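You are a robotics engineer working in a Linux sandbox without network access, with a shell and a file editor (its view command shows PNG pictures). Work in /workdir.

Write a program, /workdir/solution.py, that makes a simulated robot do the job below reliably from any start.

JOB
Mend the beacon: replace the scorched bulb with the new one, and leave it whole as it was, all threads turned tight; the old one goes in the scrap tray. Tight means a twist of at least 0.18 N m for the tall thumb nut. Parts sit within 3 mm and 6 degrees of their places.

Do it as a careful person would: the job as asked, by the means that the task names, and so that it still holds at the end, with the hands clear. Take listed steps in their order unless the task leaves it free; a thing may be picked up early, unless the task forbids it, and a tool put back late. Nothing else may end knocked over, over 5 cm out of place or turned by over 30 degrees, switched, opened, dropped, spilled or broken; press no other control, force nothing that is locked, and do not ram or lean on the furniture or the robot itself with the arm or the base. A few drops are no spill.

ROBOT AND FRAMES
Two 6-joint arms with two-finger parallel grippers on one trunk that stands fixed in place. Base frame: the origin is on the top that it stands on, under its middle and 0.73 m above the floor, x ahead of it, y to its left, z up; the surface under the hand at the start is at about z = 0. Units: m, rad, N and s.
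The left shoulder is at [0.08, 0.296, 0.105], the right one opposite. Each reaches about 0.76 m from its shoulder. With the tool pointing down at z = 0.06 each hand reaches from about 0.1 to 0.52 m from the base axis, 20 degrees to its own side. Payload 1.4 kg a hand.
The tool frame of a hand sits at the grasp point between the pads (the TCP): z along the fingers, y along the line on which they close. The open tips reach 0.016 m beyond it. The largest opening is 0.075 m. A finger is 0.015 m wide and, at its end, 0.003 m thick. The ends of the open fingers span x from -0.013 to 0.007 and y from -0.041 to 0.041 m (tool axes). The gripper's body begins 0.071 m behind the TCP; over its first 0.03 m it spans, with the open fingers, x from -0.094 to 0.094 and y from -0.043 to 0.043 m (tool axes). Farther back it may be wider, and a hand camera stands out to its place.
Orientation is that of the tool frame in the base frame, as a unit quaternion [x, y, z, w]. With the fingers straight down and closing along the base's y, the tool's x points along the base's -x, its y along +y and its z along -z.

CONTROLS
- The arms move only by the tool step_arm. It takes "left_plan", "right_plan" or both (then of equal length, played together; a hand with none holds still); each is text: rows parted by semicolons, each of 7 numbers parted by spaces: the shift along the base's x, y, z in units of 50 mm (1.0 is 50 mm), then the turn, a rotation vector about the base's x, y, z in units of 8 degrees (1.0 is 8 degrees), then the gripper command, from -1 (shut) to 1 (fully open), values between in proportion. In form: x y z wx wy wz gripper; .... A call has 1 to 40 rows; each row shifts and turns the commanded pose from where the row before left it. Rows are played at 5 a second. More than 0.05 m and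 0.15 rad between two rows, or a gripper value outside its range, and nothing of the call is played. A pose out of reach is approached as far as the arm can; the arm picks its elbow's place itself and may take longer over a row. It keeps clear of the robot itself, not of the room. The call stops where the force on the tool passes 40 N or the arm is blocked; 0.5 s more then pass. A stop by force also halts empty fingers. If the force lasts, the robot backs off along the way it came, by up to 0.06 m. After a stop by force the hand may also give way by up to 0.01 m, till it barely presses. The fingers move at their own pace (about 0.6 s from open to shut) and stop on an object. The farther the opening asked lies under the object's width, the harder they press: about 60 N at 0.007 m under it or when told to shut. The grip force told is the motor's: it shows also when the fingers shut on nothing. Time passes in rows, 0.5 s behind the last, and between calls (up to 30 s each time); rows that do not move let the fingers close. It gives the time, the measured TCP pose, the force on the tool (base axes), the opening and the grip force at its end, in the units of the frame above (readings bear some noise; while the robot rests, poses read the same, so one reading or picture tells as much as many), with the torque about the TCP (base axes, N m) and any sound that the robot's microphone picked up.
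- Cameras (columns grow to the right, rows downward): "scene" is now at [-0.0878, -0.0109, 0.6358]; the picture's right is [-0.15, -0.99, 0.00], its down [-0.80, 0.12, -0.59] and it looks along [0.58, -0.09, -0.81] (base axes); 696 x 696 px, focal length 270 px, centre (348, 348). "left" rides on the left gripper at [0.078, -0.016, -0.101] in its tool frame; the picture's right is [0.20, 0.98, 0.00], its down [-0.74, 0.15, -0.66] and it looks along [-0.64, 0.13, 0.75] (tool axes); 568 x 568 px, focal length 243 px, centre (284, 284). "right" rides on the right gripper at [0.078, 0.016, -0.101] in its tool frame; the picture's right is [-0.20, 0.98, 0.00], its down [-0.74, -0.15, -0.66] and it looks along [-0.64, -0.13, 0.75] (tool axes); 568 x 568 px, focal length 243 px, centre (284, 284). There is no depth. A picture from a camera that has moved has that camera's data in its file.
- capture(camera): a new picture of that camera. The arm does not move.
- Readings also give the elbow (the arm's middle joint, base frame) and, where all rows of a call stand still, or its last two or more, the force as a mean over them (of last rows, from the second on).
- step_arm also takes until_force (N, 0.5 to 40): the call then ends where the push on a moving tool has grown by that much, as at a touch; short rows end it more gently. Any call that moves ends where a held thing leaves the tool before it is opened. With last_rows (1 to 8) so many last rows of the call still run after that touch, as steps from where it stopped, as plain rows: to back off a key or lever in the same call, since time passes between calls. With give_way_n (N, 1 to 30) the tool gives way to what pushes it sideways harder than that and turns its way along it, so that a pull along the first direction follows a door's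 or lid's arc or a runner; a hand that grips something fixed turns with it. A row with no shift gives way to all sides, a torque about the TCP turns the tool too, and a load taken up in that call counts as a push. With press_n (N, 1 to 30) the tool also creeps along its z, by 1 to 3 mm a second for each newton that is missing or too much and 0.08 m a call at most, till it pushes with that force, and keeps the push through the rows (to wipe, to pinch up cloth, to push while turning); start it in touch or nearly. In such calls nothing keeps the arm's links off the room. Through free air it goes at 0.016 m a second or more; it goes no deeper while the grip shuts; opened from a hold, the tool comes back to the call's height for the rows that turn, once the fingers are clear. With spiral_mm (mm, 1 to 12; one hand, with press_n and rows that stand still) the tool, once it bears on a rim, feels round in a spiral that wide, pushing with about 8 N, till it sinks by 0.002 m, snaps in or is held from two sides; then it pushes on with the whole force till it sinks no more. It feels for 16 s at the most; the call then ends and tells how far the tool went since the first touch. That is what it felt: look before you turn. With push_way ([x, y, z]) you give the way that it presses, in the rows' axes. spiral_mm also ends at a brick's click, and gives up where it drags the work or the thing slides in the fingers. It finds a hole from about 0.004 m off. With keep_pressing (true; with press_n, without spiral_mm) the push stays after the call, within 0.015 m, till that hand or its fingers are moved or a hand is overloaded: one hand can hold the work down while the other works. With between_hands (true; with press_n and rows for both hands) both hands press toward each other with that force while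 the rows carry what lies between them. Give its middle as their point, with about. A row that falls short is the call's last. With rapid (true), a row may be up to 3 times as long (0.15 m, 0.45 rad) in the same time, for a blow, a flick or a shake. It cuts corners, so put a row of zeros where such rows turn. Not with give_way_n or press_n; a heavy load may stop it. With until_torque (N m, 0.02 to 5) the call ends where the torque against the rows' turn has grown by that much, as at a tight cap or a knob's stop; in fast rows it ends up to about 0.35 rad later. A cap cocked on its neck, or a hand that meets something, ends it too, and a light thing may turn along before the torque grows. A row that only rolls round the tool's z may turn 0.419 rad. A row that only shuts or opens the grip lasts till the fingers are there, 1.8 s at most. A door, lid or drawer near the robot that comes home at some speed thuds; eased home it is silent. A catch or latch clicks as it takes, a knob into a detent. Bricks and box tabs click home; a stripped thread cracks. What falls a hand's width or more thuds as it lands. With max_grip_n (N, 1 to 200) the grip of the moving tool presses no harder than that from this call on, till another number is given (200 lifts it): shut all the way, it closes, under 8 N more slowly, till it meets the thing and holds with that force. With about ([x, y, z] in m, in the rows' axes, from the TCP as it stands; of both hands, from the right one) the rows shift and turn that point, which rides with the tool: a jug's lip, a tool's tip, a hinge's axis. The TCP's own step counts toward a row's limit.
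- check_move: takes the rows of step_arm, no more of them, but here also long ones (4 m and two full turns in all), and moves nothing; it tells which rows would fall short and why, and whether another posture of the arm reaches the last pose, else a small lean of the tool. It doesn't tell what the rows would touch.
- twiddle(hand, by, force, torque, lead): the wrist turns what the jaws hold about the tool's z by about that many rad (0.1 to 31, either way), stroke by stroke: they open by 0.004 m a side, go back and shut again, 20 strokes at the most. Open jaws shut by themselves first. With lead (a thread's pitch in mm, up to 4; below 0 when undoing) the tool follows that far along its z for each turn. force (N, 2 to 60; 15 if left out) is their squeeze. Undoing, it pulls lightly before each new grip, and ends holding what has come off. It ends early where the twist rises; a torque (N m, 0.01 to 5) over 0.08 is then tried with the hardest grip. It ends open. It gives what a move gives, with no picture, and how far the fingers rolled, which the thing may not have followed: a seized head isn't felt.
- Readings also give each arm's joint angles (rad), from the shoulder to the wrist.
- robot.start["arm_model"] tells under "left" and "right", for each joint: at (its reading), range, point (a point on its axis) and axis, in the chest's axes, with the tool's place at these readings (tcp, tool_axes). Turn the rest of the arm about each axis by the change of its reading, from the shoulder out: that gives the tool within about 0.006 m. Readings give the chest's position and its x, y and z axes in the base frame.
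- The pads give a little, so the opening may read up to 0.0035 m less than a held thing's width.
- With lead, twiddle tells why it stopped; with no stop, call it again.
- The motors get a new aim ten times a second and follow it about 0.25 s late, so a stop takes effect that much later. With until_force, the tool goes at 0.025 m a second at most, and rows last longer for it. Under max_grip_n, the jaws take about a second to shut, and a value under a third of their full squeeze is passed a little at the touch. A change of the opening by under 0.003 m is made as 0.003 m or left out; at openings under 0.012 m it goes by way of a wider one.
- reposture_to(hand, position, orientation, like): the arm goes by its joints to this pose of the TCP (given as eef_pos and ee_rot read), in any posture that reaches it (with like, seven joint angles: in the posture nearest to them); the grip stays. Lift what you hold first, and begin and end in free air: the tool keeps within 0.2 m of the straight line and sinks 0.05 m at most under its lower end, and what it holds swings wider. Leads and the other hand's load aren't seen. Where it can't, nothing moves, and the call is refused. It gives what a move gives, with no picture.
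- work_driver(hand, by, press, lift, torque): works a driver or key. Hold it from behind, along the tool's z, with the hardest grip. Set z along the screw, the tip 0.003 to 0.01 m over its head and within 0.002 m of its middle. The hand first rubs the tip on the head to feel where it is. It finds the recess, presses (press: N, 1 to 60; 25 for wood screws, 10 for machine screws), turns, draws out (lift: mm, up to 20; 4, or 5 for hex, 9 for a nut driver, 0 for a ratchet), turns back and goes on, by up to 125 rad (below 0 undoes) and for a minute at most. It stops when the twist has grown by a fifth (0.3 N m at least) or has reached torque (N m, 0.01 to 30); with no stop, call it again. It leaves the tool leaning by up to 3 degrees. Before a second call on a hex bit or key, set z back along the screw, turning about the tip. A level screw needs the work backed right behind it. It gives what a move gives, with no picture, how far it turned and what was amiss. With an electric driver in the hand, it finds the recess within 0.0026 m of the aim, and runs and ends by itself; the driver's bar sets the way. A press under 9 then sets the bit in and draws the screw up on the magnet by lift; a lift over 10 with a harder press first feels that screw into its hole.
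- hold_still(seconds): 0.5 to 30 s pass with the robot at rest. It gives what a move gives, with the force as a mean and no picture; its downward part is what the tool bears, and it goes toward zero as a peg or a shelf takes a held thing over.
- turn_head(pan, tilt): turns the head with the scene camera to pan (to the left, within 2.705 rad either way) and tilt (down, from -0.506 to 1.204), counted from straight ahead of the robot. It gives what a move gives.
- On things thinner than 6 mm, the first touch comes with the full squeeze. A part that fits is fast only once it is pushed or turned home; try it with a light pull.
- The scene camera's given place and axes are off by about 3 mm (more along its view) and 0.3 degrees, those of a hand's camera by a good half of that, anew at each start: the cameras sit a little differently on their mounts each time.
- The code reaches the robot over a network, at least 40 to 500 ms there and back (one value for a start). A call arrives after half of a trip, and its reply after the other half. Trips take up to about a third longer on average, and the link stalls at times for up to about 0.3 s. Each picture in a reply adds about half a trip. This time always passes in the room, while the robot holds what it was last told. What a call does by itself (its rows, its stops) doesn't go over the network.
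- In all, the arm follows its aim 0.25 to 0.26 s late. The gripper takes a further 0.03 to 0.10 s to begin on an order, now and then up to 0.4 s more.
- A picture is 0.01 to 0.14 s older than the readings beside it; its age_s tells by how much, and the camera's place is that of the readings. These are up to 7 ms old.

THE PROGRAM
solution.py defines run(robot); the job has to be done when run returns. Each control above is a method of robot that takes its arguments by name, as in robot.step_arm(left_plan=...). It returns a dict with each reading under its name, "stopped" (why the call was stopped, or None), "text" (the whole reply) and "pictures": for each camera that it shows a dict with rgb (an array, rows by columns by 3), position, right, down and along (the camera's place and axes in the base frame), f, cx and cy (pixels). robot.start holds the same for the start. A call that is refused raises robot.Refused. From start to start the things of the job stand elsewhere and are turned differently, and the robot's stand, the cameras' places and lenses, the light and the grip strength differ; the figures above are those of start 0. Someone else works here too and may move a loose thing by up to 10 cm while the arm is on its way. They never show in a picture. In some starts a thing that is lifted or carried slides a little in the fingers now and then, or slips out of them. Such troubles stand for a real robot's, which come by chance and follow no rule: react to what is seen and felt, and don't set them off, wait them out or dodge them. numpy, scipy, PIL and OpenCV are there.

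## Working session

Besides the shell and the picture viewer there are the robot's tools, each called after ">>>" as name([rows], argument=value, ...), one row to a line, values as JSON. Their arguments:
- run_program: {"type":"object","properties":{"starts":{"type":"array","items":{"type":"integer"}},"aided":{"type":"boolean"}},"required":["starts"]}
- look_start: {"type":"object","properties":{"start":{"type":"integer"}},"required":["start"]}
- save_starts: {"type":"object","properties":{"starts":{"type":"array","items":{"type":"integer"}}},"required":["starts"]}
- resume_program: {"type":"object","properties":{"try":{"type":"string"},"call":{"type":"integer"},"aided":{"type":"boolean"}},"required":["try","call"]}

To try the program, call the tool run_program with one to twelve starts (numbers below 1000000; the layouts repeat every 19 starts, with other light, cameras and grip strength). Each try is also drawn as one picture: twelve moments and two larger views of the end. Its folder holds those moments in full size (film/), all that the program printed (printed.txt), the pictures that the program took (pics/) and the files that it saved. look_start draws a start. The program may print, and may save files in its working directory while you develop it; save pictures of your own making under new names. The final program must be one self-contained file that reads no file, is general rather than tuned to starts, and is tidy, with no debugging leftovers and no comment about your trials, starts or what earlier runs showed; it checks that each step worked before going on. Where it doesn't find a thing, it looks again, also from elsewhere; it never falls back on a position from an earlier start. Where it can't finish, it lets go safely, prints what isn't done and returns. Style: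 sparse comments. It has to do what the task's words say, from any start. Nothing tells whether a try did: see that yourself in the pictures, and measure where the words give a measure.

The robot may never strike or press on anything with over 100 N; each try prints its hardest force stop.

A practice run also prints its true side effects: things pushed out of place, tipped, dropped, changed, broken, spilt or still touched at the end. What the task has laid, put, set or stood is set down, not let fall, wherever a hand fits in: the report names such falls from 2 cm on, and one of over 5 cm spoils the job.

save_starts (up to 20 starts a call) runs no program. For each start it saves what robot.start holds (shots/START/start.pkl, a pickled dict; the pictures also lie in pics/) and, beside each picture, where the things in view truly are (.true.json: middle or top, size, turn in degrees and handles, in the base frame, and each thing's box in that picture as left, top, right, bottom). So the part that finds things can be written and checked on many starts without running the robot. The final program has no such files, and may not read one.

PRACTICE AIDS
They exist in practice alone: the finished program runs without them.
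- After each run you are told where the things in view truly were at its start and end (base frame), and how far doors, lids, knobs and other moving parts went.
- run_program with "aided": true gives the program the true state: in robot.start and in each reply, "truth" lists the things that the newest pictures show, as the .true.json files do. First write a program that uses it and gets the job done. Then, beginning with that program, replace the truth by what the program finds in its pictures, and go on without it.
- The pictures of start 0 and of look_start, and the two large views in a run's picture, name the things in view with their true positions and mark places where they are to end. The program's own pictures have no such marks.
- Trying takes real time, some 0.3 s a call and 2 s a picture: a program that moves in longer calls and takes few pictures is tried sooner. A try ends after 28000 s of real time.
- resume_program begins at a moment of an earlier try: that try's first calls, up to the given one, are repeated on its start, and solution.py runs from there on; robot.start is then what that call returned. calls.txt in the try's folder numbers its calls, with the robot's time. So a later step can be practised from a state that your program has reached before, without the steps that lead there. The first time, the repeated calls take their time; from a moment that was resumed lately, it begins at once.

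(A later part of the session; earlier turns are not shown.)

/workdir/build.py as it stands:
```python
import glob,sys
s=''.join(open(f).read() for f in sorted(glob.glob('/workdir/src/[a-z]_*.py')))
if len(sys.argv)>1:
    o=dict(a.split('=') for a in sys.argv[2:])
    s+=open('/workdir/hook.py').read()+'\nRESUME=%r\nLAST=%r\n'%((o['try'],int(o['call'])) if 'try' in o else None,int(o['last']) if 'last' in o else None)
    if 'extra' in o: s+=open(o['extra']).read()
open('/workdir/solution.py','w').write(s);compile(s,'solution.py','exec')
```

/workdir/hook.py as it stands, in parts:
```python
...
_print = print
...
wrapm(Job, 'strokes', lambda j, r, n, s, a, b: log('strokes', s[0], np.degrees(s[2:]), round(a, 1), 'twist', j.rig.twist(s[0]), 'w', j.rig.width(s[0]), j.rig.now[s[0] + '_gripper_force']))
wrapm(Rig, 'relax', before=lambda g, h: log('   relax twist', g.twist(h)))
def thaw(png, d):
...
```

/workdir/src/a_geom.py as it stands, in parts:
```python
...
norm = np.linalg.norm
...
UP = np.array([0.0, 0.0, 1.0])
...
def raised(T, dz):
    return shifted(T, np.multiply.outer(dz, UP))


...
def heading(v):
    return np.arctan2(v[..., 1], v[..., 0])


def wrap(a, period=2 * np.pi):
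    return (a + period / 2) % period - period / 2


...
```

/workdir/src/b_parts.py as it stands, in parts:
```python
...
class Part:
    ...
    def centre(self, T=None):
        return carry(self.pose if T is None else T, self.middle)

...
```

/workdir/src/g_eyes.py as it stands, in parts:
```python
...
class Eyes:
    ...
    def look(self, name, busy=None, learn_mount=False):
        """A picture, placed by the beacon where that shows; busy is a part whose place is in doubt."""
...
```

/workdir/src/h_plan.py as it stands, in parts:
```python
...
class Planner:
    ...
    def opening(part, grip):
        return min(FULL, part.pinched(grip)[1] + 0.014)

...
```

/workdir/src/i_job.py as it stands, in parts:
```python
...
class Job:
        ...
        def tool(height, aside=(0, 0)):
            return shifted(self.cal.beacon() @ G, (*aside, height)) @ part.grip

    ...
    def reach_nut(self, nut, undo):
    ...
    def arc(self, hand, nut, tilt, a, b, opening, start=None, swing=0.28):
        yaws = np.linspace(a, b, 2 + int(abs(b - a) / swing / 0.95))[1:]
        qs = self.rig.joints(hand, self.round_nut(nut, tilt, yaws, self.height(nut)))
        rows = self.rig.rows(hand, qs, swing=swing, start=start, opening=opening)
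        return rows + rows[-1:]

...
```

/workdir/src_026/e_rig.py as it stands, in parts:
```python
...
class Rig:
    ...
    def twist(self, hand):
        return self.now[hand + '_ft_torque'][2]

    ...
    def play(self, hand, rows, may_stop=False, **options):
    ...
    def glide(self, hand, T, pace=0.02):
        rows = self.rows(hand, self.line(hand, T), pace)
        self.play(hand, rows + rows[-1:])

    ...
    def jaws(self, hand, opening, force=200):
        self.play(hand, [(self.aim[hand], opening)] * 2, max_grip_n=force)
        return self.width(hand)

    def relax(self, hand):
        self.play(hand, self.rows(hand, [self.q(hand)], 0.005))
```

>>> run_program(starts=[84,85,86,87,88,89,90,91,92,93,94,95], aided=true)

```text
start 84: the program ran to its end; ended at 1378 s after 452 calls; force stops 0; side effects: none; picture: runs/029_start84/film.png
truly, at the start (base frame, m): red lens middle [0.24, 0.01, 0.055], turned -90.0 degrees; wire guard middle [0.24, 0.01, 0.067], turned -90.0 degrees; new bulb middle [0.331, 0.21, 0.01], turned -94.0 degrees; tall thumb nut middle [0.24, 0.074, 0.049], turned -90.0 degrees; tall thumb nut middle [0.24, -0.054, 0.049], turned -90.0 degrees; scrap tray inside top [0.35, -0.19, 0.004], turned -90.0 degrees; standby battery middle [0.34, 0.405, 0.029], turned -90.0 degrees; scrap tray middle [0.35, -0.19, 0.013], turned -90.0 degrees; standby battery middle [0.34, 0.465, 0.029], turned -90.0 degrees; red clamp bar middle [0.225, 0.425, 0.005], turned -90.0 degrees; clear fuse cover middle [0.135, 0.43, 0.015], turned -90.0 degrees; leaflet middle [0.529, 0.01, 0.133], turned -90.0 degrees; brass thumb nut middle [0.135, 0.53, 0.009], turned 90.0 degrees; brass thumb nut middle [0.135, 0.59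, 0.009], turned 90.0 degrees; leaflet middle [0.529, 0.7, 0.133], turned -90.0 degrees
truly, at the end (base frame, m): red lens middle [0.24, 0.01, 0.055], turned -90.0 degrees; wire guard middle [0.239, 0.01, 0.067], turned -90.0 degrees; tall thumb nut middle [0.24, 0.074, 0.049], turned -113.0 degrees; tall thumb nut middle [0.24, -0.054, 0.049], turned -60.0 degrees; scorched bulb middle [0.35, -0.183, 0.024], turned -19.0 degrees; scrap tray inside top [0.35, -0.19, 0.004], turned -90.0 degrees; standby battery middle [0.34, 0.405, 0.029], turned -90.0 degrees; red clamp bar middle [0.225, 0.425, 0.005], turned -90.0 degrees; clear fuse cover middle [0.135, 0.43, 0.015], turned -90.0 degrees; scrap tray middle [0.35, -0.19, 0.013], turned -90.0 degrees; standby battery middle [0.34, 0.465, 0.029], turned -90.0 degrees; brass thumb nut middle [0.135, 0.53, 0.009], turned 90.0 degrees; brass thumb nut middle [0.135, 0.59, 0.009], turned 90.0 degrees; leaflet middle [0.529, 0.01, 0.133], turned -90.0 degrees
[0 0] == 0 find the things
[5 7] == 1 stand the new bulb up
[85] bring the new bulb to the table: no good way to put down the new bulb
[98 292] == 2 take off the thumb nut
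[127 421] == 3 take off the thumb nut
[158 549] == 4 take off the guard
[176 603] == 5 take off the lens
[193 645] == 6 take off the diffuser
[210 682] == 7 put the scorched bulb in the tray
[228 725] == 8 fit the new bulb
[253 782] == 9 fit the diffuser
[278 838] == 10 fit the lens
[302 892] == 11 fit the guard
[339 1018] == 12 fit and tighten a thumb nut
[398 1208] == 13 fit and tighten a thumb nut
[451 1372] == 14 withdraw the hands
[452 1378] done

start 85: the program ran to its end; ended at 1133 s after 389 calls; force stops 0; side effects: none; picture: runs/029_start85/film.png
truly, at the start (base frame, m): red lens middle [0.24, 0.01, 0.055], turned -90.0 degrees; wire guard middle [0.24, 0.01, 0.067], turned -90.0 degrees; new bulb middle [0.134, 0.185, 0.01], turned -110.0 degrees; tall thumb nut middle [0.24, 0.074, 0.049], turned -90.0 degrees; tall thumb nut middle [0.24, -0.054, 0.049], turned -90.0 degrees; scrap tray inside top [0.35, -0.19, 0.004], turned -90.0 degrees; standby battery middle [0.34, 0.405, 0.029], turned -90.0 degrees; scrap tray middle [0.35, -0.19, 0.013], turned -90.0 degrees; leaflet middle [0.411, 0.138, 0.133], turned -95.0 degrees; red clamp bar middle [0.225, 0.425, 0.005], turned -90.0 degrees; standby battery middle [0.34, 0.465, 0.029], turned -90.0 degrees; clear fuse cover middle [0.135, 0.43, 0.015], turned -90.0 degrees; brass thumb nut middle [0.135, 0.53, 0.009], turned 90.0 degrees; brass thumb nut middle [0.135, 0.59, 0.009], turned 90.0 degrees
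truly, at the end (base frame, m): red lens middle [0.239, 0.01, 0.055], turned -91.0 degrees; wire guard middle [0.239, 0.011, 0.067], turned -90.0 degrees; tall thumb nut middle [0.24, 0.074, 0.049], turned 148.0 degrees; tall thumb nut middle [0.24, -0.054, 0.049], turned -60.0 degrees; scorched bulb middle [0.353, -0.189, 0.024], turned -55.0 degrees; scrap tray inside top [0.35, -0.19, 0.004], turned -90.0 degrees; standby battery middle [0.34, 0.405, 0.029], turned -90.0 degrees; red clamp bar middle [0.225, 0.425, 0.005], turned -90.0 degrees; leaflet middle [0.411, 0.138, 0.133], turned -95.0 degrees; clear fuse cover middle [0.135, 0.43, 0.015], turned -90.0 degrees; scrap tray middle [0.35, -0.19, 0.013], turned -90.0 degrees; standby battery middle [0.34, 0.465, 0.029], turned -90.0 degrees; brass thumb nut middle [0.135, 0.53, 0.009], turned 90.0 degrees; brass thumb nut middle [0.135, 0.59, 0.009], turned 90.0 degrees
[0 0] == 0 find the things
[5 6] == 1 stand the new bulb up
[46 102] == 2 take off the thumb nut
[74 226] == 3 take off the thumb nut
[103 354] == 4 take off the guard
[123 413] == 5 take off the lens
[141 455] == 6 take off the diffuser
[158 490] == 7 put the scorched bulb in the tray
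[175 525] == 8 fit the new bulb
[202 591] == 9 fit the diffuser
[223 634] == 10 fit the lens
[251 702] == 11 fit the guard
[278 788] == 12 fit and tighten a thumb nut
[333 958] == 13 fit and tighten a thumb nut
[388 1128] == 14 withdraw the hands
[389 1133] done

start 86: the program ran to its end; ended at 1213 s after 406 calls; force stops 0; side effects: none; picture: runs/029_start86/film.png
truly, at the start (base frame, m): red lens middle [0.24, 0.01, 0.055], turned -90.0 degrees; wire guard middle [0.24, 0.01, 0.067], turned -90.0 degrees; new bulb middle [0.137, -0.07, 0.01], turned 115.0 degrees; tall thumb nut middle [0.24, 0.074, 0.049], turned -90.0 degrees; tall thumb nut middle [0.24, -0.054, 0.049], turned -90.0 degrees; scrap tray inside top [0.35, -0.19, 0.004], turned -90.0 degrees; standby battery middle [0.34, 0.405, 0.029], turned -90.0 degrees; scrap tray middle [0.35, -0.19, 0.013], turned -90.0 degrees; standby battery middle [0.34, 0.465, 0.029], turned -90.0 degrees; red clamp bar middle [0.225, 0.425, 0.005], turned -90.0 degrees; leaflet middle [0.516, -0.042, 0.133], turned -88.0 degrees; clear fuse cover middle [0.135, 0.43, 0.015], turned -90.0 degrees; brass thumb nut middle [0.135, 0.53, 0.009], turned 90.0 degrees; brass thumb nut middle [0.135, 0.59, 0.009], turned 90.0 degrees; leaflet middle [0.529, 0.7, 0.133], turned -90.0 degrees
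truly, at the end (base frame, m): red lens middle [0.24, 0.011, 0.055], turned -90.0 degrees; wire guard middle [0.24, 0.011, 0.067], turned -90.0 degrees; tall thumb nut middle [0.24, 0.074, 0.049], turned 173.0 degrees; tall thumb nut middle [0.24, -0.054, 0.049], turned -60.0 degrees; scorched bulb middle [0.353, -0.195, 0.024], turned -31.0 degrees; scrap tray inside top [0.35, -0.19, 0.004], turned -90.0 degrees; standby battery middle [0.34, 0.405, 0.029], turned -90.0 degrees; red clamp bar middle [0.225, 0.425, 0.005], turned -90.0 degrees; clear fuse cover middle [0.135, 0.43, 0.015], turned -90.0 degrees; scrap tray middle [0.35, -0.19, 0.013], turned -90.0 degrees; standby battery middle [0.34, 0.465, 0.029], turned -90.0 degrees; brass thumb nut middle [0.135, 0.53, 0.009], turned 90.0 degrees; brass thumb nut middle [0.135, 0.59, 0.009], turned 90.0 degrees; leaflet middle [0.516, -0.042, 0.133], turned -88.0 degrees
[0 0] == 0 find the things
[5 7] == 1 stand the new bulb up
[64 170] == 2 take off the thumb nut
[92 293] == 3 take off the thumb nut
[121 418] == 4 take off the guard
[139 470] == 5 take off the lens
[157 516] == 6 take off the diffuser
[175 559] == 7 put the scorched bulb in the tray
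[193 598] == 8 fit the new bulb
[217 658] == 9 fit the diffuser
[246 728] == 10 fit the lens
[270 784] == 11 fit the guard
[298 871] == 12 fit and tighten a thumb nut
[350 1034] == 13 fit and tighten a thumb nut
[405 1207] == 14 withdraw the hands
[406 1213] done

start 87: the program ran to its end; ended at 1175 s after 400 calls; force stops 0; side effects: none; picture: runs/029_start87/film.png
truly, at the start (base frame, m): red lens middle [0.34, 0.01, 0.055], turned -90.0 degrees; wire guard middle [0.34, 0.01, 0.067], turned -90.0 degrees; new bulb middle [0.092, 0.041, 0.01], turned 46.0 degrees; tall thumb nut middle [0.34, 0.074, 0.049], turned -90.0 degrees; tall thumb nut middle [0.34, -0.054, 0.049], turned -90.0 degrees; scrap tray inside top [0.45, -0.19, 0.004], turned -90.0 degrees; standby battery middle [0.44, 0.405, 0.029], turned -90.0 degrees; scrap tray middle [0.45, -0.19, 0.013], turned -90.0 degrees; red clamp bar middle [0.325, 0.425, 0.005], turned -90.0 degrees; standby battery middle [0.44, 0.465, 0.029], turned -90.0 degrees; clear fuse cover middle [0.235, 0.43, 0.015], turned -90.0 degrees; brass thumb nut middle [0.235, 0.53, 0.009], turned 90.0 degrees; leaflet middle [0.614, 0.03, 0.133], turned -88.0 degrees; brass thumb nut middle [0.235, 0.59, 0.009], turned 90.0 degrees
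truly, at the end (base frame, m): red lens middle [0.339, 0.01, 0.055], turned -90.0 degrees; wire guard middle [0.34, 0.009, 0.067], turned -89.0 degrees; tall thumb nut middle [0.34, 0.074, 0.049], turned 3.0 degrees; tall thumb nut middle [0.34, -0.054, 0.049], turned -94.0 degrees; scorched bulb middle [0.447, -0.193, 0.024], turned -55.0 degrees; scrap tray inside top [0.45, -0.19, 0.004], turned -90.0 degrees; clear fuse cover middle [0.235, 0.43, 0.015], turned -90.0 degrees; red clamp bar middle [0.325, 0.425, 0.005], turned -90.0 degrees; standby battery middle [0.44, 0.405, 0.029], turned -90.0 degrees; brass thumb nut middle [0.235, 0.53, 0.009], turned 90.0 degrees; standby battery middle [0.44, 0.465, 0.029], turned -90.0 degrees; scrap tray middle [0.45, -0.19, 0.013], turned -90.0 degrees; brass thumb nut middle [0.235, 0.59, 0.009], turned 90.0 degrees
[0 0] == 0 find the things
[5 6] == 1 stand the new bulb up
[46 109] == 2 take off the thumb nut
[77 249] == 3 take off the thumb nut
[108 388] == 4 take off the guard
[125 430] == 5 take off the lens
[142 467] == 6 take off the diffuser
[159 502] == 7 put the scorched bulb in the tray
[177 540] == 8 fit the new bulb
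[205 606] == 9 fit the diffuser
[232 664] == 10 fit the lens
[254 710] == 11 fit the guard
[285 809] == 12 fit and tighten a thumb nut
[339 984] == 13 fit and tighten a thumb nut
[399 1171] == 14 withdraw the hands
[400 1175] done

start 88: the program ran to its end; ended at 1194 s after 417 calls; force stops 0; side effects: none; picture: runs/029_start88/film.png
truly, at the start (base frame, m): red lens middle [0.24, 0.01, 0.055], turned -90.0 degrees; wire guard middle [0.24, 0.01, 0.067], turned -90.0 degrees; new bulb middle [0.115, -0.052, 0.01], turned 66.0 degrees; tall thumb nut middle [0.24, 0.074, 0.049], turned -90.0 degrees; tall thumb nut middle [0.24, -0.054, 0.049], turned -90.0 degrees; scrap tray inside top [0.35, -0.19, 0.004], turned -90.0 degrees; standby battery middle [0.34, 0.405, 0.029], turned -90.0 degrees; scrap tray middle [0.35, -0.19, 0.013], turned -90.0 degrees; standby battery middle [0.34, 0.465, 0.029], turned -90.0 degrees; red clamp bar middle [0.225, 0.425, 0.005], turned -90.0 degrees; clear fuse cover middle [0.135, 0.43, 0.015], turned -90.0 degrees; leaflet middle [0.519, -0.009, 0.133], turned -92.0 degrees; brass thumb nut middle [0.135, 0.53, 0.009], turned 90.0 degrees; brass thumb nut middle [0.135, 0.59, 0.009], turned 90.0 degrees; leaflet middle [0.529, 0.7, 0.133], turned -90.0 degrees
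truly, at the end (base frame, m): red lens middle [0.24, 0.011, 0.055], turned -87.0 degrees; wire guard middle [0.239, 0.011, 0.067], turned -90.0 degrees; tall thumb nut middle [0.24, 0.074, 0.049], turned 143.0 degrees; tall thumb nut middle [0.24, -0.054, 0.049], turned -60.0 degrees; scorched bulb middle [0.354, -0.193, 0.024], turned -30.0 degrees; scrap tray inside top [0.35, -0.19, 0.004], turned -90.0 degrees; standby battery middle [0.34, 0.405, 0.029], turned -90.0 degrees; red clamp bar middle [0.225, 0.425, 0.005], turned -90.0 degrees; clear fuse cover middle [0.135, 0.43, 0.015], turned -90.0 degrees; scrap tray middle [0.35, -0.19, 0.013], turned -90.0 degrees; standby battery middle [0.34, 0.465, 0.029], turned -90.0 degrees; brass thumb nut middle [0.135, 0.53, 0.009], turned 90.0 degrees; brass thumb nut middle [0.135, 0.59, 0.009], turned 90.0 degrees; leaflet middle [0.519, -0.009, 0.133], turned -92.0 degrees
[0 0] == 0 find the things
[5 6] == 1 stand the new bulb up
[63 154] == 2 take off the thumb nut
[91 274] == 3 take off the thumb nut
[120 394] == 4 take off the guard
[138 445] == 5 take off the lens
[156 490] == 6 take off the diffuser
[174 530] == 7 put the scorched bulb in the tray
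[192 566] == 8 fit the new bulb
[222 634] == 9 fit the diffuser
[247 690] == 10 fit the lens
[273 750] == 11 fit the guard
[307 859] == 12 fit and tighten a thumb nut
[361 1021] == 13 fit and tighten a thumb nut
[416 1189] == 14 withdraw the hands
[417 1194] done

start 89: the program ran to its end; ended at 1332 s after 415 calls; force stops 0; side effects: none; picture: runs/029_start89/film.png
truly, at the start (base frame, m): red lens middle [0.24, 0.01, 0.055], turned -90.0 degrees; wire guard middle [0.24, 0.01, 0.067], turned -90.0 degrees; new bulb middle [0.294, 0.186, 0.01], turned 130.0 degrees; tall thumb nut middle [0.24, 0.074, 0.049], turned -90.0 degrees; tall thumb nut middle [0.24, -0.054, 0.049], turned -90.0 degrees; scrap tray inside top [0.35, -0.19, 0.004], turned -90.0 degrees; standby battery middle [0.34, 0.405, 0.029], turned -90.0 degrees; scrap tray middle [0.35, -0.19, 0.013], turned -90.0 degrees; standby battery middle [0.34, 0.465, 0.029], turned -90.0 degrees; red clamp bar middle [0.225, 0.425, 0.005], turned -90.0 degrees; leaflet middle [0.521, 0.015, 0.133], turned -91.0 degrees; clear fuse cover middle [0.135, 0.43, 0.015], turned -90.0 degrees; brass thumb nut middle [0.135, 0.53, 0.009], turned 90.0 degrees; brass thumb nut middle [0.135, 0.59, 0.009], turned 90.0 degrees; leaflet middle [0.529, 0.7, 0.133], turned -90.0 degrees
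truly, at the end (base frame, m): red lens middle [0.24, 0.011, 0.055], turned -90.0 degrees; wire guard middle [0.239, 0.009, 0.067], turned -90.0 degrees; tall thumb nut middle [0.24, 0.074, 0.049], turned -164.0 degrees; tall thumb nut middle [0.24, -0.054, 0.049], turned -63.0 degrees; scorched bulb middle [0.357, -0.193, 0.024], turned -46.0 degrees; scrap tray inside top [0.35, -0.19, 0.004], turned -90.0 degrees; standby battery middle [0.34, 0.405, 0.029], turned -90.0 degrees; red clamp bar middle [0.225, 0.425, 0.005], turned -90.0 degrees; clear fuse cover middle [0.135, 0.43, 0.015], turned -90.0 degrees; scrap tray middle [0.35, -0.19, 0.013], turned -90.0 degrees; standby battery middle [0.34, 0.465, 0.029], turned -90.0 degrees; brass thumb nut middle [0.135, 0.53, 0.009], turned 90.0 degrees; brass thumb nut middle [0.135, 0.59, 0.009], turned 90.0 degrees; leaflet middle [0.521, 0.015, 0.133], turned -91.0 degrees
[0 0] == 0 find the things
[5 7] == 1 stand the new bulb up
[53 151] == 2 take off the thumb nut
[81 281] == 3 take off the thumb nut
[119 431] == 4 take off the guard
[139 498] == 5 take off the lens
[156 547] == 6 take off the diffuser
[174 594] == 7 put the scorched bulb in the tray
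[193 641] == 8 fit the new bulb
[221 718] == 9 fit the diffuser
[250 794] == 10 fit the lens
[279 872] == 11 fit the guard
[307 968] == 12 fit and tighten a thumb nut
[361 1152] == 13 fit and tighten a thumb nut
[414 1326] == 14 withdraw the hands
[415 1332] done

start 90: the program ran to its end; ended at 1189 s after 414 calls; force stops 0; side effects: none; picture: runs/029_start90/film.png
truly, at the start (base frame, m): red lens middle [0.24, 0.01, 0.055], turned -90.0 degrees; wire guard middle [0.24, 0.01, 0.067], turned -90.0 degrees; new bulb middle [0.281, 0.209, 0.01], turned -10.0 degrees; tall thumb nut middle [0.24, 0.074, 0.049], turned -90.0 degrees; tall thumb nut middle [0.24, -0.054, 0.049], turned -90.0 degrees; scrap tray inside top [0.35, -0.19, 0.004], turned -90.0 degrees; standby battery middle [0.34, 0.405, 0.029], turned -90.0 degrees; scrap tray middle [0.35, -0.19, 0.013], turned -90.0 degrees; standby battery middle [0.34, 0.465, 0.029], turned -90.0 degrees; red clamp bar middle [0.225, 0.425, 0.005], turned -90.0 degrees; leaflet middle [0.514, -0.023, 0.133], turned -91.0 degrees; clear fuse cover middle [0.135, 0.43, 0.015], turned -90.0 degrees; brass thumb nut middle [0.135, 0.53, 0.009], turned 90.0 degrees; brass thumb nut middle [0.135, 0.59, 0.009], turned 90.0 degrees; leaflet middle [0.529, 0.7, 0.133], turned -90.0 degrees
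truly, at the end (base frame, m): red lens middle [0.239, 0.01, 0.055], turned -90.0 degrees; wire guard middle [0.239, 0.011, 0.067], turned -90.0 degrees; tall thumb nut middle [0.24, 0.074, 0.049], turned 125.0 degrees; tall thumb nut middle [0.24, -0.054, 0.049], turned -60.0 degrees; scorched bulb middle [0.354, -0.184, 0.024], turned -54.0 degrees; scrap tray inside top [0.35, -0.19, 0.004], turned -90.0 degrees; standby battery middle [0.34, 0.405, 0.029], turned -90.0 degrees; red clamp bar middle [0.225, 0.425, 0.005], turned -90.0 degrees; clear fuse cover middle [0.135, 0.43, 0.015], turned -90.0 degrees; scrap tray middle [0.35, -0.19, 0.013], turned -90.0 degrees; standby battery middle [0.34, 0.465, 0.029], turned -90.0 degrees; brass thumb nut middle [0.135, 0.53, 0.009], turned 90.0 degrees; brass thumb nut middle [0.135, 0.59, 0.009], turned 90.0 degrees; leaflet middle [0.514, -0.023, 0.133], turned -91.0 degrees
[0 0] == 0 find the things
[5 6] == 1 stand the new bulb up
[63 156] == 2 take off the thumb nut
[92 282] == 3 take off the thumb nut
[121 406] == 4 take off the guard
[139 455] == 5 take off the lens
[157 500] == 6 take off the diffuser
[175 539] == 7 put the scorched bulb in the tray
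[193 579] == 8 fit the new bulb
[224 658] == 9 fit the diffuser
[250 711] == 10 fit the lens
[277 770] == 11 fit the guard
[305 855] == 12 fit and tighten a thumb nut
[360 1025] == 13 fit and tighten a thumb nut
[413 1184] == 14 withdraw the hands
[414 1189] done

start 91: the program ran to its end; ended at 1257 s after 429 calls; force stops 0; side effects: none; picture: runs/029_start91/film.png
truly, at the start (base frame, m): red lens middle [0.29, -0.09, 0.055], turned -90.0 degrees; wire guard middle [0.29, -0.09, 0.067], turned -90.0 degrees; new bulb middle [0.091, 0.104, 0.01], turned -23.0 degrees; tall thumb nut middle [0.29, -0.026, 0.049], turned -90.0 degrees; tall thumb nut middle [0.29, -0.154, 0.049], turned -90.0 degrees; scrap tray inside top [0.4, -0.29, 0.004], turned -90.0 degrees; standby battery middle [0.39, 0.305, 0.029], turned -90.0 degrees; standby battery middle [0.39, 0.365, 0.029], turned -90.0 degrees; scrap tray middle [0.4, -0.29, 0.013], turned -90.0 degrees; red clamp bar middle [0.275, 0.325, 0.005], turned -90.0 degrees; clear fuse cover middle [0.185, 0.33, 0.015], turned -90.0 degrees; leaflet middle [0.572, -0.076, 0.133], turned -90.0 degrees; brass thumb nut middle [0.185, 0.49, 0.009], turned 90.0 degrees; leaflet middle [0.579, 0.6, 0.133], turned -90.0 degrees
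truly, at the end (base frame, m): red lens middle [0.289, -0.09, 0.055], turned -87.0 degrees; wire guard middle [0.289, -0.091, 0.067], turned -90.0 degrees; tall thumb nut middle [0.29, -0.026, 0.049], turned -144.0 degrees; tall thumb nut middle [0.29, -0.154, 0.049], turned -171.0 degrees; scorched bulb middle [0.403, -0.293, 0.024], turned -29.0 degrees; scrap tray inside top [0.4, -0.29, 0.004], turned -90.0 degrees; clear fuse cover middle [0.185, 0.33, 0.015], turned -90.0 degrees; red clamp bar middle [0.275, 0.325, 0.005], turned -90.0 degrees; standby battery middle [0.39, 0.305, 0.029], turned -90.0 degrees; brass thumb nut middle [0.185, 0.43, 0.009], turned 90.0 degrees; standby battery middle [0.39, 0.365, 0.029], turned -90.0 degrees; scrap tray middle [0.4, -0.29, 0.013], turned -90.0 degrees; brass thumb nut middle [0.185, 0.49, 0.009], turned 90.0 degrees; leaflet middle [0.572, -0.076, 0.133], turned -90.0 degrees
[0 0] == 0 find the things
[5 7] == 1 stand the new bulb up
[46 111] == 2 take off the thumb nut
[75 242] == 3 take off the thumb nut
[105 364] == 4 take off the guard
[122 411] == 5 take off the lens
[140 453] == 6 take off the diffuser
[157 489] == 7 put the scorched bulb in the tray
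[175 526] == 8 fit the new bulb
[205 600] == 9 fit the diffuser
[233 667] == 10 fit the lens
[288 820] == 11 fit the guard
[320 923] == 12 fit and tighten a thumb nut
[373 1083] == 13 fit and tighten a thumb nut
[428 1253] == 14 withdraw the hands
[429 1257] done

start 92: the program ran to its end; ended at 1151 s after 401 calls; force stops 0; side effects: none; picture: runs/029_start92/film.png
truly, at the start (base frame, m): red lens middle [0.24, 0.01, 0.055], turned -90.0 degrees; wire guard middle [0.24, 0.01, 0.067], turned -90.0 degrees; new bulb middle [0.37, -0.015, 0.01], turned 175.0 degrees; tall thumb nut middle [0.24, 0.074, 0.049], turned -90.0 degrees; tall thumb nut middle [0.24, -0.054, 0.049], turned -90.0 degrees; scrap tray inside top [0.35, -0.19, 0.004], turned -90.0 degrees; standby battery middle [0.34, 0.405, 0.029], turned -90.0 degrees; scrap tray middle [0.35, -0.19, 0.013], turned -90.0 degrees; standby battery middle [0.34, 0.465, 0.029], turned -90.0 degrees; red clamp bar middle [0.225, 0.425, 0.005], turned -90.0 degrees; leaflet middle [0.522, 0.046, 0.133], turned -89.0 degrees; clear fuse cover middle [0.135, 0.43, 0.015], turned -90.0 degrees; brass thumb nut middle [0.135, 0.53, 0.009], turned 90.0 degrees; brass thumb nut middle [0.135, 0.59, 0.009], turned 90.0 degrees; leaflet middle [0.529, 0.7, 0.133], turned -90.0 degrees
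truly, at the end (base frame, m): red lens middle [0.24, 0.011, 0.055], turned -89.0 degrees; wire guard middle [0.24, 0.011, 0.067], turned -90.0 degrees; tall thumb nut middle [0.24, 0.074, 0.049], turned -167.0 degrees; tall thumb nut middle [0.24, -0.054, 0.049], turned -73.0 degrees; scorched bulb middle [0.355, -0.192, 0.024], turned -20.0 degrees; scrap tray inside top [0.35, -0.19, 0.004], turned -90.0 degrees; standby battery middle [0.34, 0.405, 0.029], turned -90.0 degrees; red clamp bar middle [0.225, 0.425, 0.005], turned -90.0 degrees; clear fuse cover middle [0.135, 0.43, 0.015], turned -90.0 degrees; scrap tray middle [0.35, -0.19, 0.013], turned -90.0 degrees; standby battery middle [0.34, 0.465, 0.029], turned -90.0 degrees; brass thumb nut middle [0.135, 0.53, 0.009], turned 90.0 degrees; brass thumb nut middle [0.135, 0.59, 0.009], turned 90.0 degrees; leaflet middle [0.522, 0.046, 0.133], turned -89.0 degrees
[0 0] == 0 find the things
[5 6] == 1 stand the new bulb up
[63 161] == 2 take off the thumb nut
[91 279] == 3 take off the thumb nut
[120 400] == 4 take off the guard
[138 451] == 5 take off the lens
[156 493] == 6 take off the diffuser
[174 534] == 7 put the scorched bulb in the tray
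[192 573] == 8 fit the new bulb
[219 634] == 9 fit the diffuser
[243 687] == 10 fit the lens
[269 744] == 11 fit the guard
[294 818] == 12 fit and tighten a thumb nut
[346 979] == 13 fit and tighten a thumb nut
[400 1145] == 14 withdraw the hands
[401 1151] done

start 93: the program ran to its end; ended at 1398 s after 433 calls; force stops 0; side effects: none; picture: runs/029_start93/film.png
truly, at the start (base frame, m): red lens middle [0.34, -0.04, 0.055], turned -90.0 degrees; wire guard middle [0.34, -0.04, 0.067], turned -90.0 degrees; new bulb middle [0.432, -0.029, 0.01], turned 85.0 degrees; tall thumb nut middle [0.34, 0.024, 0.049], turned -90.0 degrees; tall thumb nut middle [0.34, -0.104, 0.049], turned -90.0 degrees; scrap tray inside top [0.45, -0.24, 0.004], turned -90.0 degrees; standby battery middle [0.44, 0.355, 0.029], turned -90.0 degrees; scrap tray middle [0.45, -0.24, 0.013], turned -90.0 degrees; red clamp bar middle [0.325, 0.375, 0.005], turned -90.0 degrees; standby battery middle [0.44, 0.415, 0.029], turned -90.0 degrees; clear fuse cover middle [0.235, 0.38, 0.015], turned -90.0 degrees; brass thumb nut middle [0.235, 0.54, 0.009], turned 90.0 degrees; leaflet middle [0.617, -0.049, 0.133], turned -91.0 degrees; leaflet middle [0.629, 0.65, 0.133], turned -90.0 degrees
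truly, at the end (base frame, m): red lens middle [0.339, -0.039, 0.055], turned -90.0 degrees; wire guard middle [0.34, -0.039, 0.067], turned -91.0 degrees; tall thumb nut middle [0.34, 0.024, 0.049], turned 145.0 degrees; tall thumb nut middle [0.34, -0.104, 0.049], turned 5.0 degrees; scorched bulb middle [0.455, -0.246, 0.024], turned -22.0 degrees; scrap tray inside top [0.45, -0.24, 0.004], turned -90.0 degrees; clear fuse cover middle [0.235, 0.38, 0.015], turned -90.0 degrees; red clamp bar middle [0.325, 0.375, 0.005], turned -90.0 degrees; brass thumb nut middle [0.235, 0.48, 0.009], turned 90.0 degrees; standby battery middle [0.44, 0.355, 0.029], turned -90.0 degrees; standby battery middle [0.44, 0.415, 0.029], turned -90.0 degrees; scrap tray middle [0.45, -0.24, 0.013], turned -90.0 degrees; brass thumb nut middle [0.235, 0.54, 0.009], turned 90.0 degrees
[0 0] == 0 find the things
[5 7] == 1 stand the new bulb up
[80 236] == 2 take off the thumb nut
[109 373] == 3 take off the thumb nut
[139 515] == 4 take off the guard
[156 563] == 5 take off the lens
[173 609] == 6 take off the diffuser
[191 655] == 7 put the scorched bulb in the tray
[208 696] == 8 fit the new bulb
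[235 767] == 9 fit the diffuser
[257 823] == 10 fit the lens
[286 902] == 11 fit the guard
[314 998] == 12 fit and tighten a thumb nut
[374 1201] == 13 fit and tighten a thumb nut
[432 1394] == 14 withdraw the hands
[433 1398] done

start 94: the program ran to its end; ended at 1312 s after 430 calls; force stops 0; side effects: none; picture: runs/029_start94/film.png
truly, at the start (base frame, m): red lens middle [0.24, 0.01, 0.055], turned -90.0 degrees; wire guard middle [0.24, 0.01, 0.067], turned -90.0 degrees; new bulb middle [0.168, 0.071, 0.01], turned 33.0 degrees; tall thumb nut middle [0.24, 0.074, 0.049], turned -90.0 degrees; tall thumb nut middle [0.24, -0.054, 0.049], turned -90.0 degrees; scrap tray inside top [0.35, -0.19, 0.004], turned -90.0 degrees; scrap tray middle [0.35, -0.19, 0.013], turned -90.0 degrees; standby battery middle [0.34, 0.405, 0.029], turned -90.0 degrees; red clamp bar middle [0.225, 0.425, 0.005], turned -90.0 degrees; standby battery middle [0.34, 0.465, 0.029], turned -90.0 degrees; leaflet middle [0.429, 0.119, 0.133], turned -89.0 degrees; clear fuse cover middle [0.135, 0.43, 0.015], turned -90.0 degrees; brass thumb nut middle [0.135, 0.53, 0.009], turned 90.0 degrees; brass thumb nut middle [0.135, 0.59, 0.009], turned 90.0 degrees
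truly, at the end (base frame, m): red lens middle [0.24, 0.011, 0.055], turned -90.0 degrees; wire guard middle [0.239, 0.011, 0.067], turned -90.0 degrees; tall thumb nut middle [0.24, 0.074, 0.049], turned 163.0 degrees; tall thumb nut middle [0.24, -0.054, 0.049], turned -60.0 degrees; scorched bulb middle [0.354, -0.191, 0.024], turned -20.0 degrees; scrap tray inside top [0.35, -0.19, 0.004], turned -90.0 degrees; standby battery middle [0.34, 0.405, 0.029], turned -90.0 degrees; red clamp bar middle [0.225, 0.425, 0.005], turned -90.0 degrees; clear fuse cover middle [0.135, 0.43, 0.015], turned -90.0 degrees; scrap tray middle [0.35, -0.19, 0.013], turned -90.0 degrees; standby battery middle [0.34, 0.465, 0.029], turned -90.0 degrees; leaflet middle [0.429, 0.119, 0.133], turned -89.0 degrees; brass thumb nut middle [0.135, 0.53, 0.009], turned 90.0 degrees; brass thumb nut middle [0.135, 0.59, 0.009], turned 90.0 degrees
[0 0] == 0 find the things
[5 6] == 1 stand the new bulb up
[63 171] == 2 take off the thumb nut
[92 300] == 3 take off the thumb nut
[121 426] == 4 take off the guard
[139 477] == 5 take off the lens
[157 524] == 6 take off the diffuser
[175 567] == 7 put the scorched bulb in the tray
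[193 607] == 8 fit the new bulb
[220 675] == 9 fit the diffuser
[247 738] == 10 fit the lens
[275 807] == 11 fit the guard
[305 908] == 12 fit and tighten a thumb nut
[369 1113] == 13 fit and tighten a thumb nut
[429 1308] == 14 withdraw the hands
[430 1312] done

start 95: the program ran to its end; ended at 1173 s after 396 calls; force stops 0; side effects: none; picture: runs/029_start95/film.png
truly, at the start (base frame, m): red lens middle [0.24, 0.01, 0.055], turned -90.0 degrees; wire guard middle [0.24, 0.01, 0.067], turned -90.0 degrees; new bulb middle [0.155, 0.144, 0.01], turned -122.0 degrees; tall thumb nut middle [0.24, 0.074, 0.049], turned -90.0 degrees; tall thumb nut middle [0.24, -0.054, 0.049], turned -90.0 degrees; scrap tray inside top [0.29, -0.131, 0.004], turned -157.0 degrees; leaflet middle [0.481, 0.07, 0.133], turned -92.0 degrees; standby battery middle [0.34, 0.405, 0.029], turned -90.0 degrees; scrap tray middle [0.29, -0.131, 0.013], turned -157.0 degrees; standby battery middle [0.34, 0.465, 0.029], turned -90.0 degrees; red clamp bar middle [0.225, 0.425, 0.005], turned -90.0 degrees; clear fuse cover middle [0.135, 0.43, 0.015], turned -90.0 degrees; brass thumb nut middle [0.135, 0.53, 0.009], turned 90.0 degrees
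truly, at the end (base frame, m): red lens middle [0.239, 0.01, 0.055], turned -90.0 degrees; wire guard middle [0.239, 0.011, 0.067], turned -90.0 degrees; tall thumb nut middle [0.24, 0.074, 0.049], turned 172.0 degrees; tall thumb nut middle [0.24, -0.054, 0.049], turned -63.0 degrees; scorched bulb middle [0.293, -0.127, 0.024], turned -3.0 degrees; scrap tray inside top [0.29, -0.131, 0.004], turned -157.0 degrees; standby battery middle [0.34, 0.405, 0.029], turned -90.0 degrees; red clamp bar middle [0.225, 0.425, 0.005], turned -90.0 degrees; scrap tray middle [0.29, -0.131, 0.013], turned -157.0 degrees; clear fuse cover middle [0.135, 0.43, 0.015], turned -90.0 degrees; standby battery middle [0.34, 0.465, 0.029], turned -90.0 degrees; leaflet middle [0.481, 0.07, 0.133], turned -92.0 degrees; brass thumb nut middle [0.135, 0.53, 0.009], turned 90.0 degrees; brass thumb nut middle [0.135, 0.59, 0.009], turned 90.0 degrees
[0 0] == 0 find the things
[5 6] == 1 stand the new bulb up
[36 83] == 2 take off the thumb nut
[64 209] == 3 take off the thumb nut
[102 357] == 4 take off the guard
[120 408] == 5 take off the lens
[137 446] == 6 take off the diffuser
[155 488] == 7 put the scorched bulb in the tray
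[172 523] == 8 fit the new bulb
[203 601] == 9 fit the diffuser
[231 669] == 10 fit the lens
[256 726] == 11 fit the guard
[284 814] == 12 fit and tighten a thumb nut
[340 1000] == 13 fit and tighten a thumb nut
[395 1168] == 14 withdraw the hands
[396 1173] done
```

```bash
cd /workdir; for n in 84 85 86 87 91 93; do echo "-- $n"; awk '/== 12/{f=1} f' runs/029_start$n/trace.txt | grep 'relax twist\|strokes\|== \|heard' | cut -c1-120 | awk '{printf "%s | ", $0} END{print ""}' | sed 's/relax twist/t/g; s/\[[0-9]* [0-9]*\]//g; s/  */ /g' ; done; grep -h 'heard' runs/029_start*/trace.txt | sed 's/\[[0-9]* [0-9]*\]//' | sort | uniq -c
```

```text
-- 84
 == 12 fit and tighten a thumb nut | t 0.08 | strokes right [136.3 -12.7] 32.5 twist 0.07 w 0.025 23.2 | t 0.08 | t 0.07 | t 0.43 | == 13 fit and tighten a thumb nut | t 0.08 | strokes left [ -22.9 -171.8] 32.5 twist 0.04 w 0.025 22.2 | t 0.07 | t 0.08 | t 0.42 | == 14 withdraw the hands | 
-- 85
 == 12 fit and tighten a thumb nut | t 0.11 | strokes right [138.8 -10.2] 32.5 twist 0.11 w 0.0253 27.4 | t 0.08 | t 0.07 | t 0.44 | == 13 fit and tighten a thumb nut | t 0.07 | strokes left [ -25.7 -174.6] 32.5 twist 0.1 w 0.0246 26.6 | t 0.05 | t 0.03 | t 0.39 | == 14 withdraw the hands | 
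-- 86
 == 12 fit and tighten a thumb nut | t 0.11 | strokes right [159.2 10.3] 32.5 twist 0.06 w 0.0254 18.1 | t 0.09 | t 0.06 | t 0.39 | == 13 fit and tighten a thumb nut | t 0.1 | strokes left [ -20.9 -169.9] 32.5 twist 0.07 w 0.025 16.7 | t 0.03 | t 0.09 | t 0.47 | == 14 withdraw the hands | 
-- 87
 == 12 fit and tighten a thumb nut | t 0.07 | strokes left [ 78.9 -17.3] 34.3 twist 0.08 w 0.0246 22.0 | t 0.06 | t 0.04 | t 0.41 | == 13 fit and tighten a thumb nut | t 0.08 | strokes right [ 17.6 -78.7] 34.3 twist 0.01 w 0.0249 23.2 | t 0.09 | t 0.05 | t 0.52 | == 14 withdraw the hands | 
-- 91
 == 12 fit and tighten a thumb nut | t 0.1 | strokes right [159.1 10.1] 32.5 twist 0.07 w 0.0252 24.7 | t 0.05 | t 0.04 | t 0.42 | == 13 fit and tighten a thumb nut | t 0.1 | strokes right [ 17.8 -87.6] 34.0 twist 0.06 w 0.0252 24.9 | t 0.06 | t 0.07 | t 0.46 | == 14 withdraw the hands | 
-- 93
 == 12 fit and tighten a thumb nut | t 0.07 | strokes left [ 71.2 -18.2] 34.6 twist 0.11 w 0.0252 19.3 | t 0.06 | t 0.07 | t 0.46 | == 13 fit and tighten a thumb nut | t 0.1 | strokes right [ 17.5 -85.6] 34.1 twist 0.04 w 0.0248 14.2 | t 0.1 | t 0.15 | t 0.38 | == 14 withdraw the hands | 
     12     ! heard: pop
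     12     ! heard: snap
```

View /workdir/runs/029_start95/film.png

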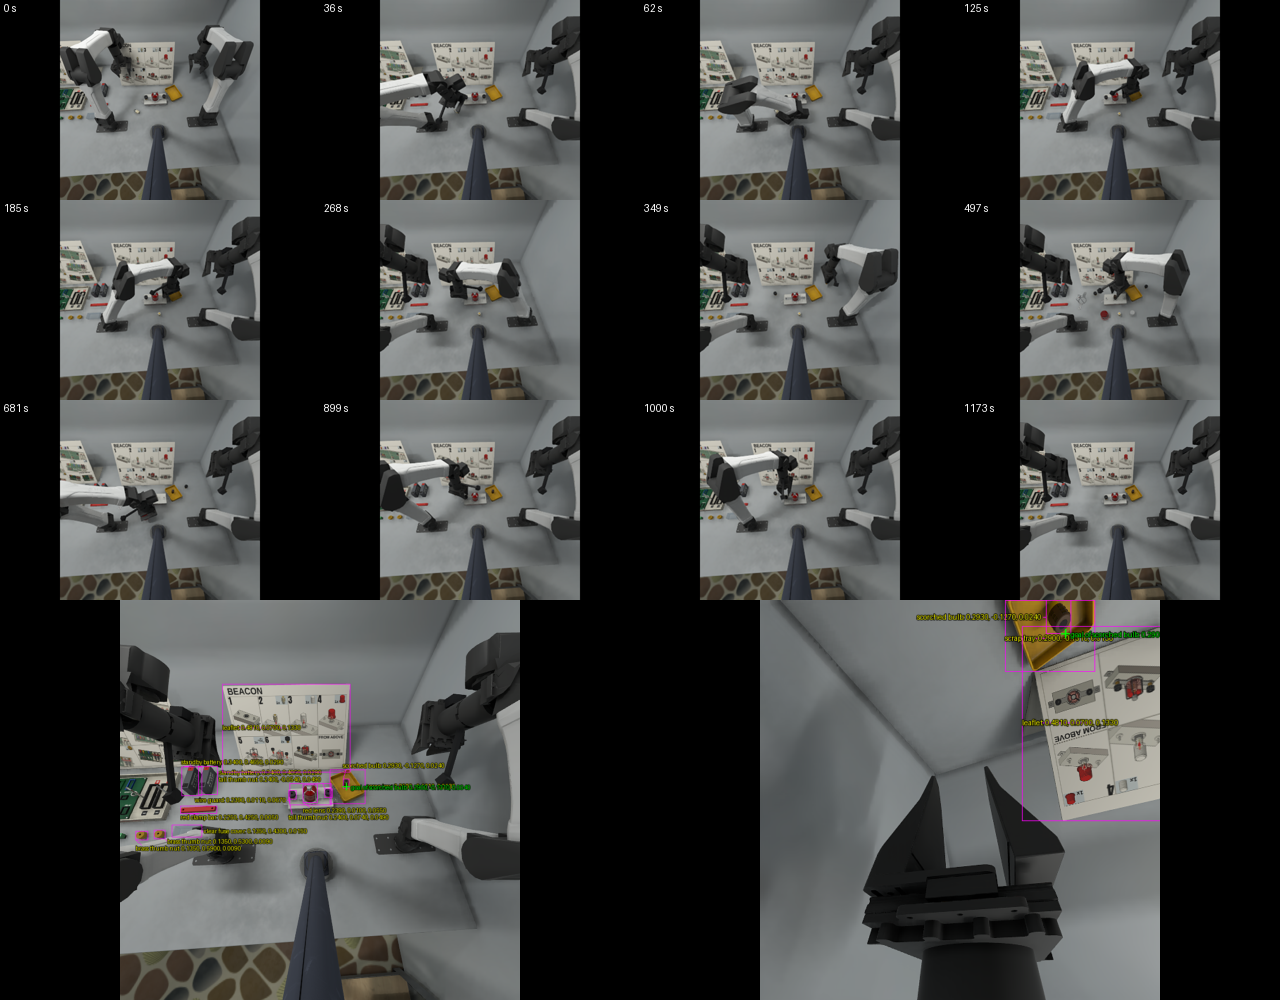

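```bash
cd /workdir && cat > x_twist.py <<'E'

def setup(job):
    rig = job.rig
    def yaw(nut):
        job.eyes.look(job.active, nut)
        c = [t for t in rig.now.get('truth') or [] if t['name'] == 'tall thumb nut']
        t = min(c, key=lambda t: norm(t['centre'] - nut.centre()))
        return {k: (np.round(v, 4).tolist() if k == 'centre' else v) for k, v in t.items() if k in ('centre', 'turn', 'turned', 'yaw')}
    def probe():
        for nut in job.nuts:
            sweep = job.reach_nut(nut, True); hand, tilt, start, end = sweep
            _print('nut', yaw(nut))
            rig.jaws(hand, nut.width - 0.007)
            out = []; y = start
            for k in range(22):
                rig.play(hand, job.arc(hand, nut, tilt, y, y + 0.05, rig.opening[hand], swing=0.13)); y += 0.05
                out.append('%.0f:%.2f' % (np.degrees(wrap(heading(np.cross(rig.tool(hand)[:3, 1], UP)) - start)), rig.twist(hand)))
            _print('undo', *out); _print(yaw(nut)); out = []
            for k in range(26):
                rig.play(hand, job.arc(hand, nut, tilt, y, y - 0.05, rig.opening[hand], swing=0.13)); y -= 0.05
                out.append('%.0f:%.2f' % (np.degrees(wrap(heading(np.cross(rig.tool(hand)[:3, 1], UP)) - start)), rig.twist(hand)))
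                if abs(rig.twist(hand)) > 0.5: break
            _print('redo', *out); rig.relax(hand); _print(yaw(nut))
            rig.jaws(hand, nut.width + 0.012); rig.glide(hand, raised(rig.tool(hand), 0.03), 0.01)
    old = Job.steps
    Job.steps = lambda self: [(n, (probe if i == 14 else s)) for i, (n, s) in enumerate(old(self))]
E
python build.py dev try=029_start95 call=395 extra=x_twist.py
```

```text
(no output)
```

>>> resume_program(try="029_start95", call=395, aided=true)

```text
start 95: the program ran to its end; ended at 1307 s after 123 calls; force stops 0; side effects: none; picture: runs/030_start95/film.png
truly, at the start (base frame, m): red lens middle [0.24, 0.01, 0.055], turned -90.0 degrees; wire guard middle [0.24, 0.01, 0.067], turned -90.0 degrees; new bulb middle [0.155, 0.144, 0.01], turned -122.0 degrees; tall thumb nut middle [0.24, 0.074, 0.049], turned -90.0 degrees; tall thumb nut middle [0.24, -0.054, 0.049], turned -90.0 degrees; scrap tray inside top [0.29, -0.131, 0.004], turned -157.0 degrees; leaflet middle [0.481, 0.07, 0.133], turned -92.0 degrees; standby battery middle [0.34, 0.405, 0.029], turned -90.0 degrees; scrap tray middle [0.29, -0.131, 0.013], turned -157.0 degrees; standby battery middle [0.34, 0.465, 0.029], turned -90.0 degrees; red clamp bar middle [0.225, 0.425, 0.005], turned -90.0 degrees; clear fuse cover middle [0.135, 0.43, 0.015], turned -90.0 degrees; brass thumb nut middle [0.135, 0.53, 0.009], turned 90.0 degrees
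truly, at the end (base frame, m): red lens middle [0.239, 0.01, 0.055], turned -90.0 degrees; wire guard middle [0.239, 0.011, 0.067], turned -90.0 degrees; tall thumb nut middle [0.24, 0.074, 0.049], turned 170.0 degrees; tall thumb nut middle [0.24, -0.054, 0.049], turned -71.0 degrees; scorched bulb middle [0.293, -0.127, 0.024], turned -3.0 degrees; scrap tray inside top [0.29, -0.131, 0.004], turned -157.0 degrees; scrap tray middle [0.29, -0.131, 0.013], turned -157.0 degrees; leaflet middle [0.481, 0.07, 0.133], turned -92.0 degrees; standby battery middle [0.34, 0.405, 0.029], turned -90.0 degrees; red clamp bar middle [0.225, 0.425, 0.005], turned -90.0 degrees; clear fuse cover middle [0.135, 0.43, 0.015], turned -90.0 degrees
[395 0] == 14 withdraw the hands
nut {'centre': [0.24, -0.054, 0.049], 'yaw': -63.0}
undo 2:-0.24 5:-0.19 7:-0.39 10:-0.31 13:-0.20 16:-0.22 20:-0.24 22:-0.19 25:-0.21 28:-0.14 31:-0.13 34:-0.12 37:-0.08 40:-0.08 43:-0.08 46:-0.09 49:-0.10 51:-0.08 54:-0.07 57:-0.05 60:-0.11 63:-0.06
{'centre': [0.24, -0.054, 0.049], 'yaw': -6.0}
redo 62:0.06 59:0.06 56:0.04 54:0.05 50:0.01 48:0.12 45:0.09 41:0.08 39:0.09 37:0.12 34:0.06 31:0.10 28:0.13 25:0.17 23:0.20 20:0.22 17:0.24 15:0.31 12:0.32 9:0.47 7:0.39 4:0.39 1:0.39 -1:0.46 -4:0.53
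{'centre': [0.24, -0.054, 0.049], 'yaw': -71.0}
nut {'centre': [0.24, 0.074, 0.049], 'yaw': 172.0}
undo 1:-0.28 4:-0.31 7:-0.26 10:-0.24 13:-0.20 16:-0.16 19:-0.17 22:-0.17 25:-0.15 28:-0.12 31:-0.12 34:-0.12 37:-0.06 40:-0.12 42:-0.09 46:-0.08 48:-0.06 52:-0.05 55:-0.03 57:-0.07 60:-0.07 63:-0.08
{'centre': [0.24, 0.074, 0.049], 'yaw': -124.0}
redo 62:0.00 59:0.05 56:0.05 53:0.07 50:0.02 47:0.05 44:0.10 42:0.05 39:0.05 36:0.08 33:0.12 30:0.07 28:0.06 25:0.11 22:0.07 20:0.13 17:0.15 14:0.22 12:0.19 9:0.28 7:0.25 4:0.36 1:0.33 -2:0.36 -4:0.43 -7:0.44
{'centre': [0.24, 0.074, 0.049], 'yaw': 170.0}
[518 1306] done
```

```bash
cd /workdir && for n in 84 85 86 87 88 89 90 91 92 93 94 95; do awk '/== 12/{f=1} f' runs/029_start$n/trace.txt | grep 'jaws \[0.0186' | awk '{printf "%s ", $NF} END{printf " | "}'; awk '/== 12/{f=1} f' runs/029_start$n/trace.txt | grep 'relax twist' | awk '{printf "%s ", $NF} END{printf " | "}';  grep 'jaws \[0.0, 50' runs/029_start$n/trace.txt | awk '{printf "%s ", $NF} END{print ""}'; done
```

```text
57.0 57.3 57.3 56.5 56.6 57.1  | 0.08 0.08 0.07 0.43 0.08 0.07 0.08 0.42  | 43.2 47.0 
55.6 55.2 54.7 55.2 55.1 55.3  | 0.11 0.08 0.07 0.44 0.07 0.05 0.03 0.39  | 47.6 48.8 
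46.6 46.3 46.4 46.6 46.7 46.5  | 0.11 0.09 0.06 0.39 0.1 0.03 0.09 0.47  | 47.3 47.0 
58.0 57.9 58.2 58.2 58.4 58.1  | 0.07 0.06 0.04 0.41 0.08 0.09 0.05 0.52  | 43.9 43.3 
42.0 42.3 42.2 41.9 41.8 42.0  | 0.04 0.04 0.06 0.43 0.08 0.08 0.07 0.45  | 53.2 52.9 
54.3 54.2 54.2 54.1 54.0 54.0  | 0.08 0.1 0.05 0.39 0.1 0.07 0.06 0.45  | 54.8 54.8 
49.6 49.3 49.1 49.4 49.0 49.2  | 0.07 0.08 0.04 0.38 0.08 0.05 0.08 0.41  | 50.0 50.1 
51.8 51.4 51.1 51.0 50.9 51.2  | 0.1 0.05 0.04 0.42 0.1 0.06 0.07 0.46  | 51.8 51.2 
52.8 53.0 53.0 53.2 53.1 52.9  | 0.08 0.01 0.09 0.46 0.1 0.06 0.02 0.41  | 53.8 54.0 
50.2 50.2 50.5 50.1 50.5 50.7  | 0.07 0.06 0.07 0.46 0.1 0.1 0.15 0.38  | 50.6 51.0 
45.8 51.8 56.8 46.4 57.1 56.6 45.5 46.0  | 0.09 0.01 0.06 0.36 0.44 0.07 0.09 0.08 0.31 0.48  | 43.0 46.8 
59.1 59.2 58.7 59.2 58.6 59.7  | 0.08 0.11 0.12 0.38 0.1 0.05 0.06 0.53  | 44.1 44.4 
```

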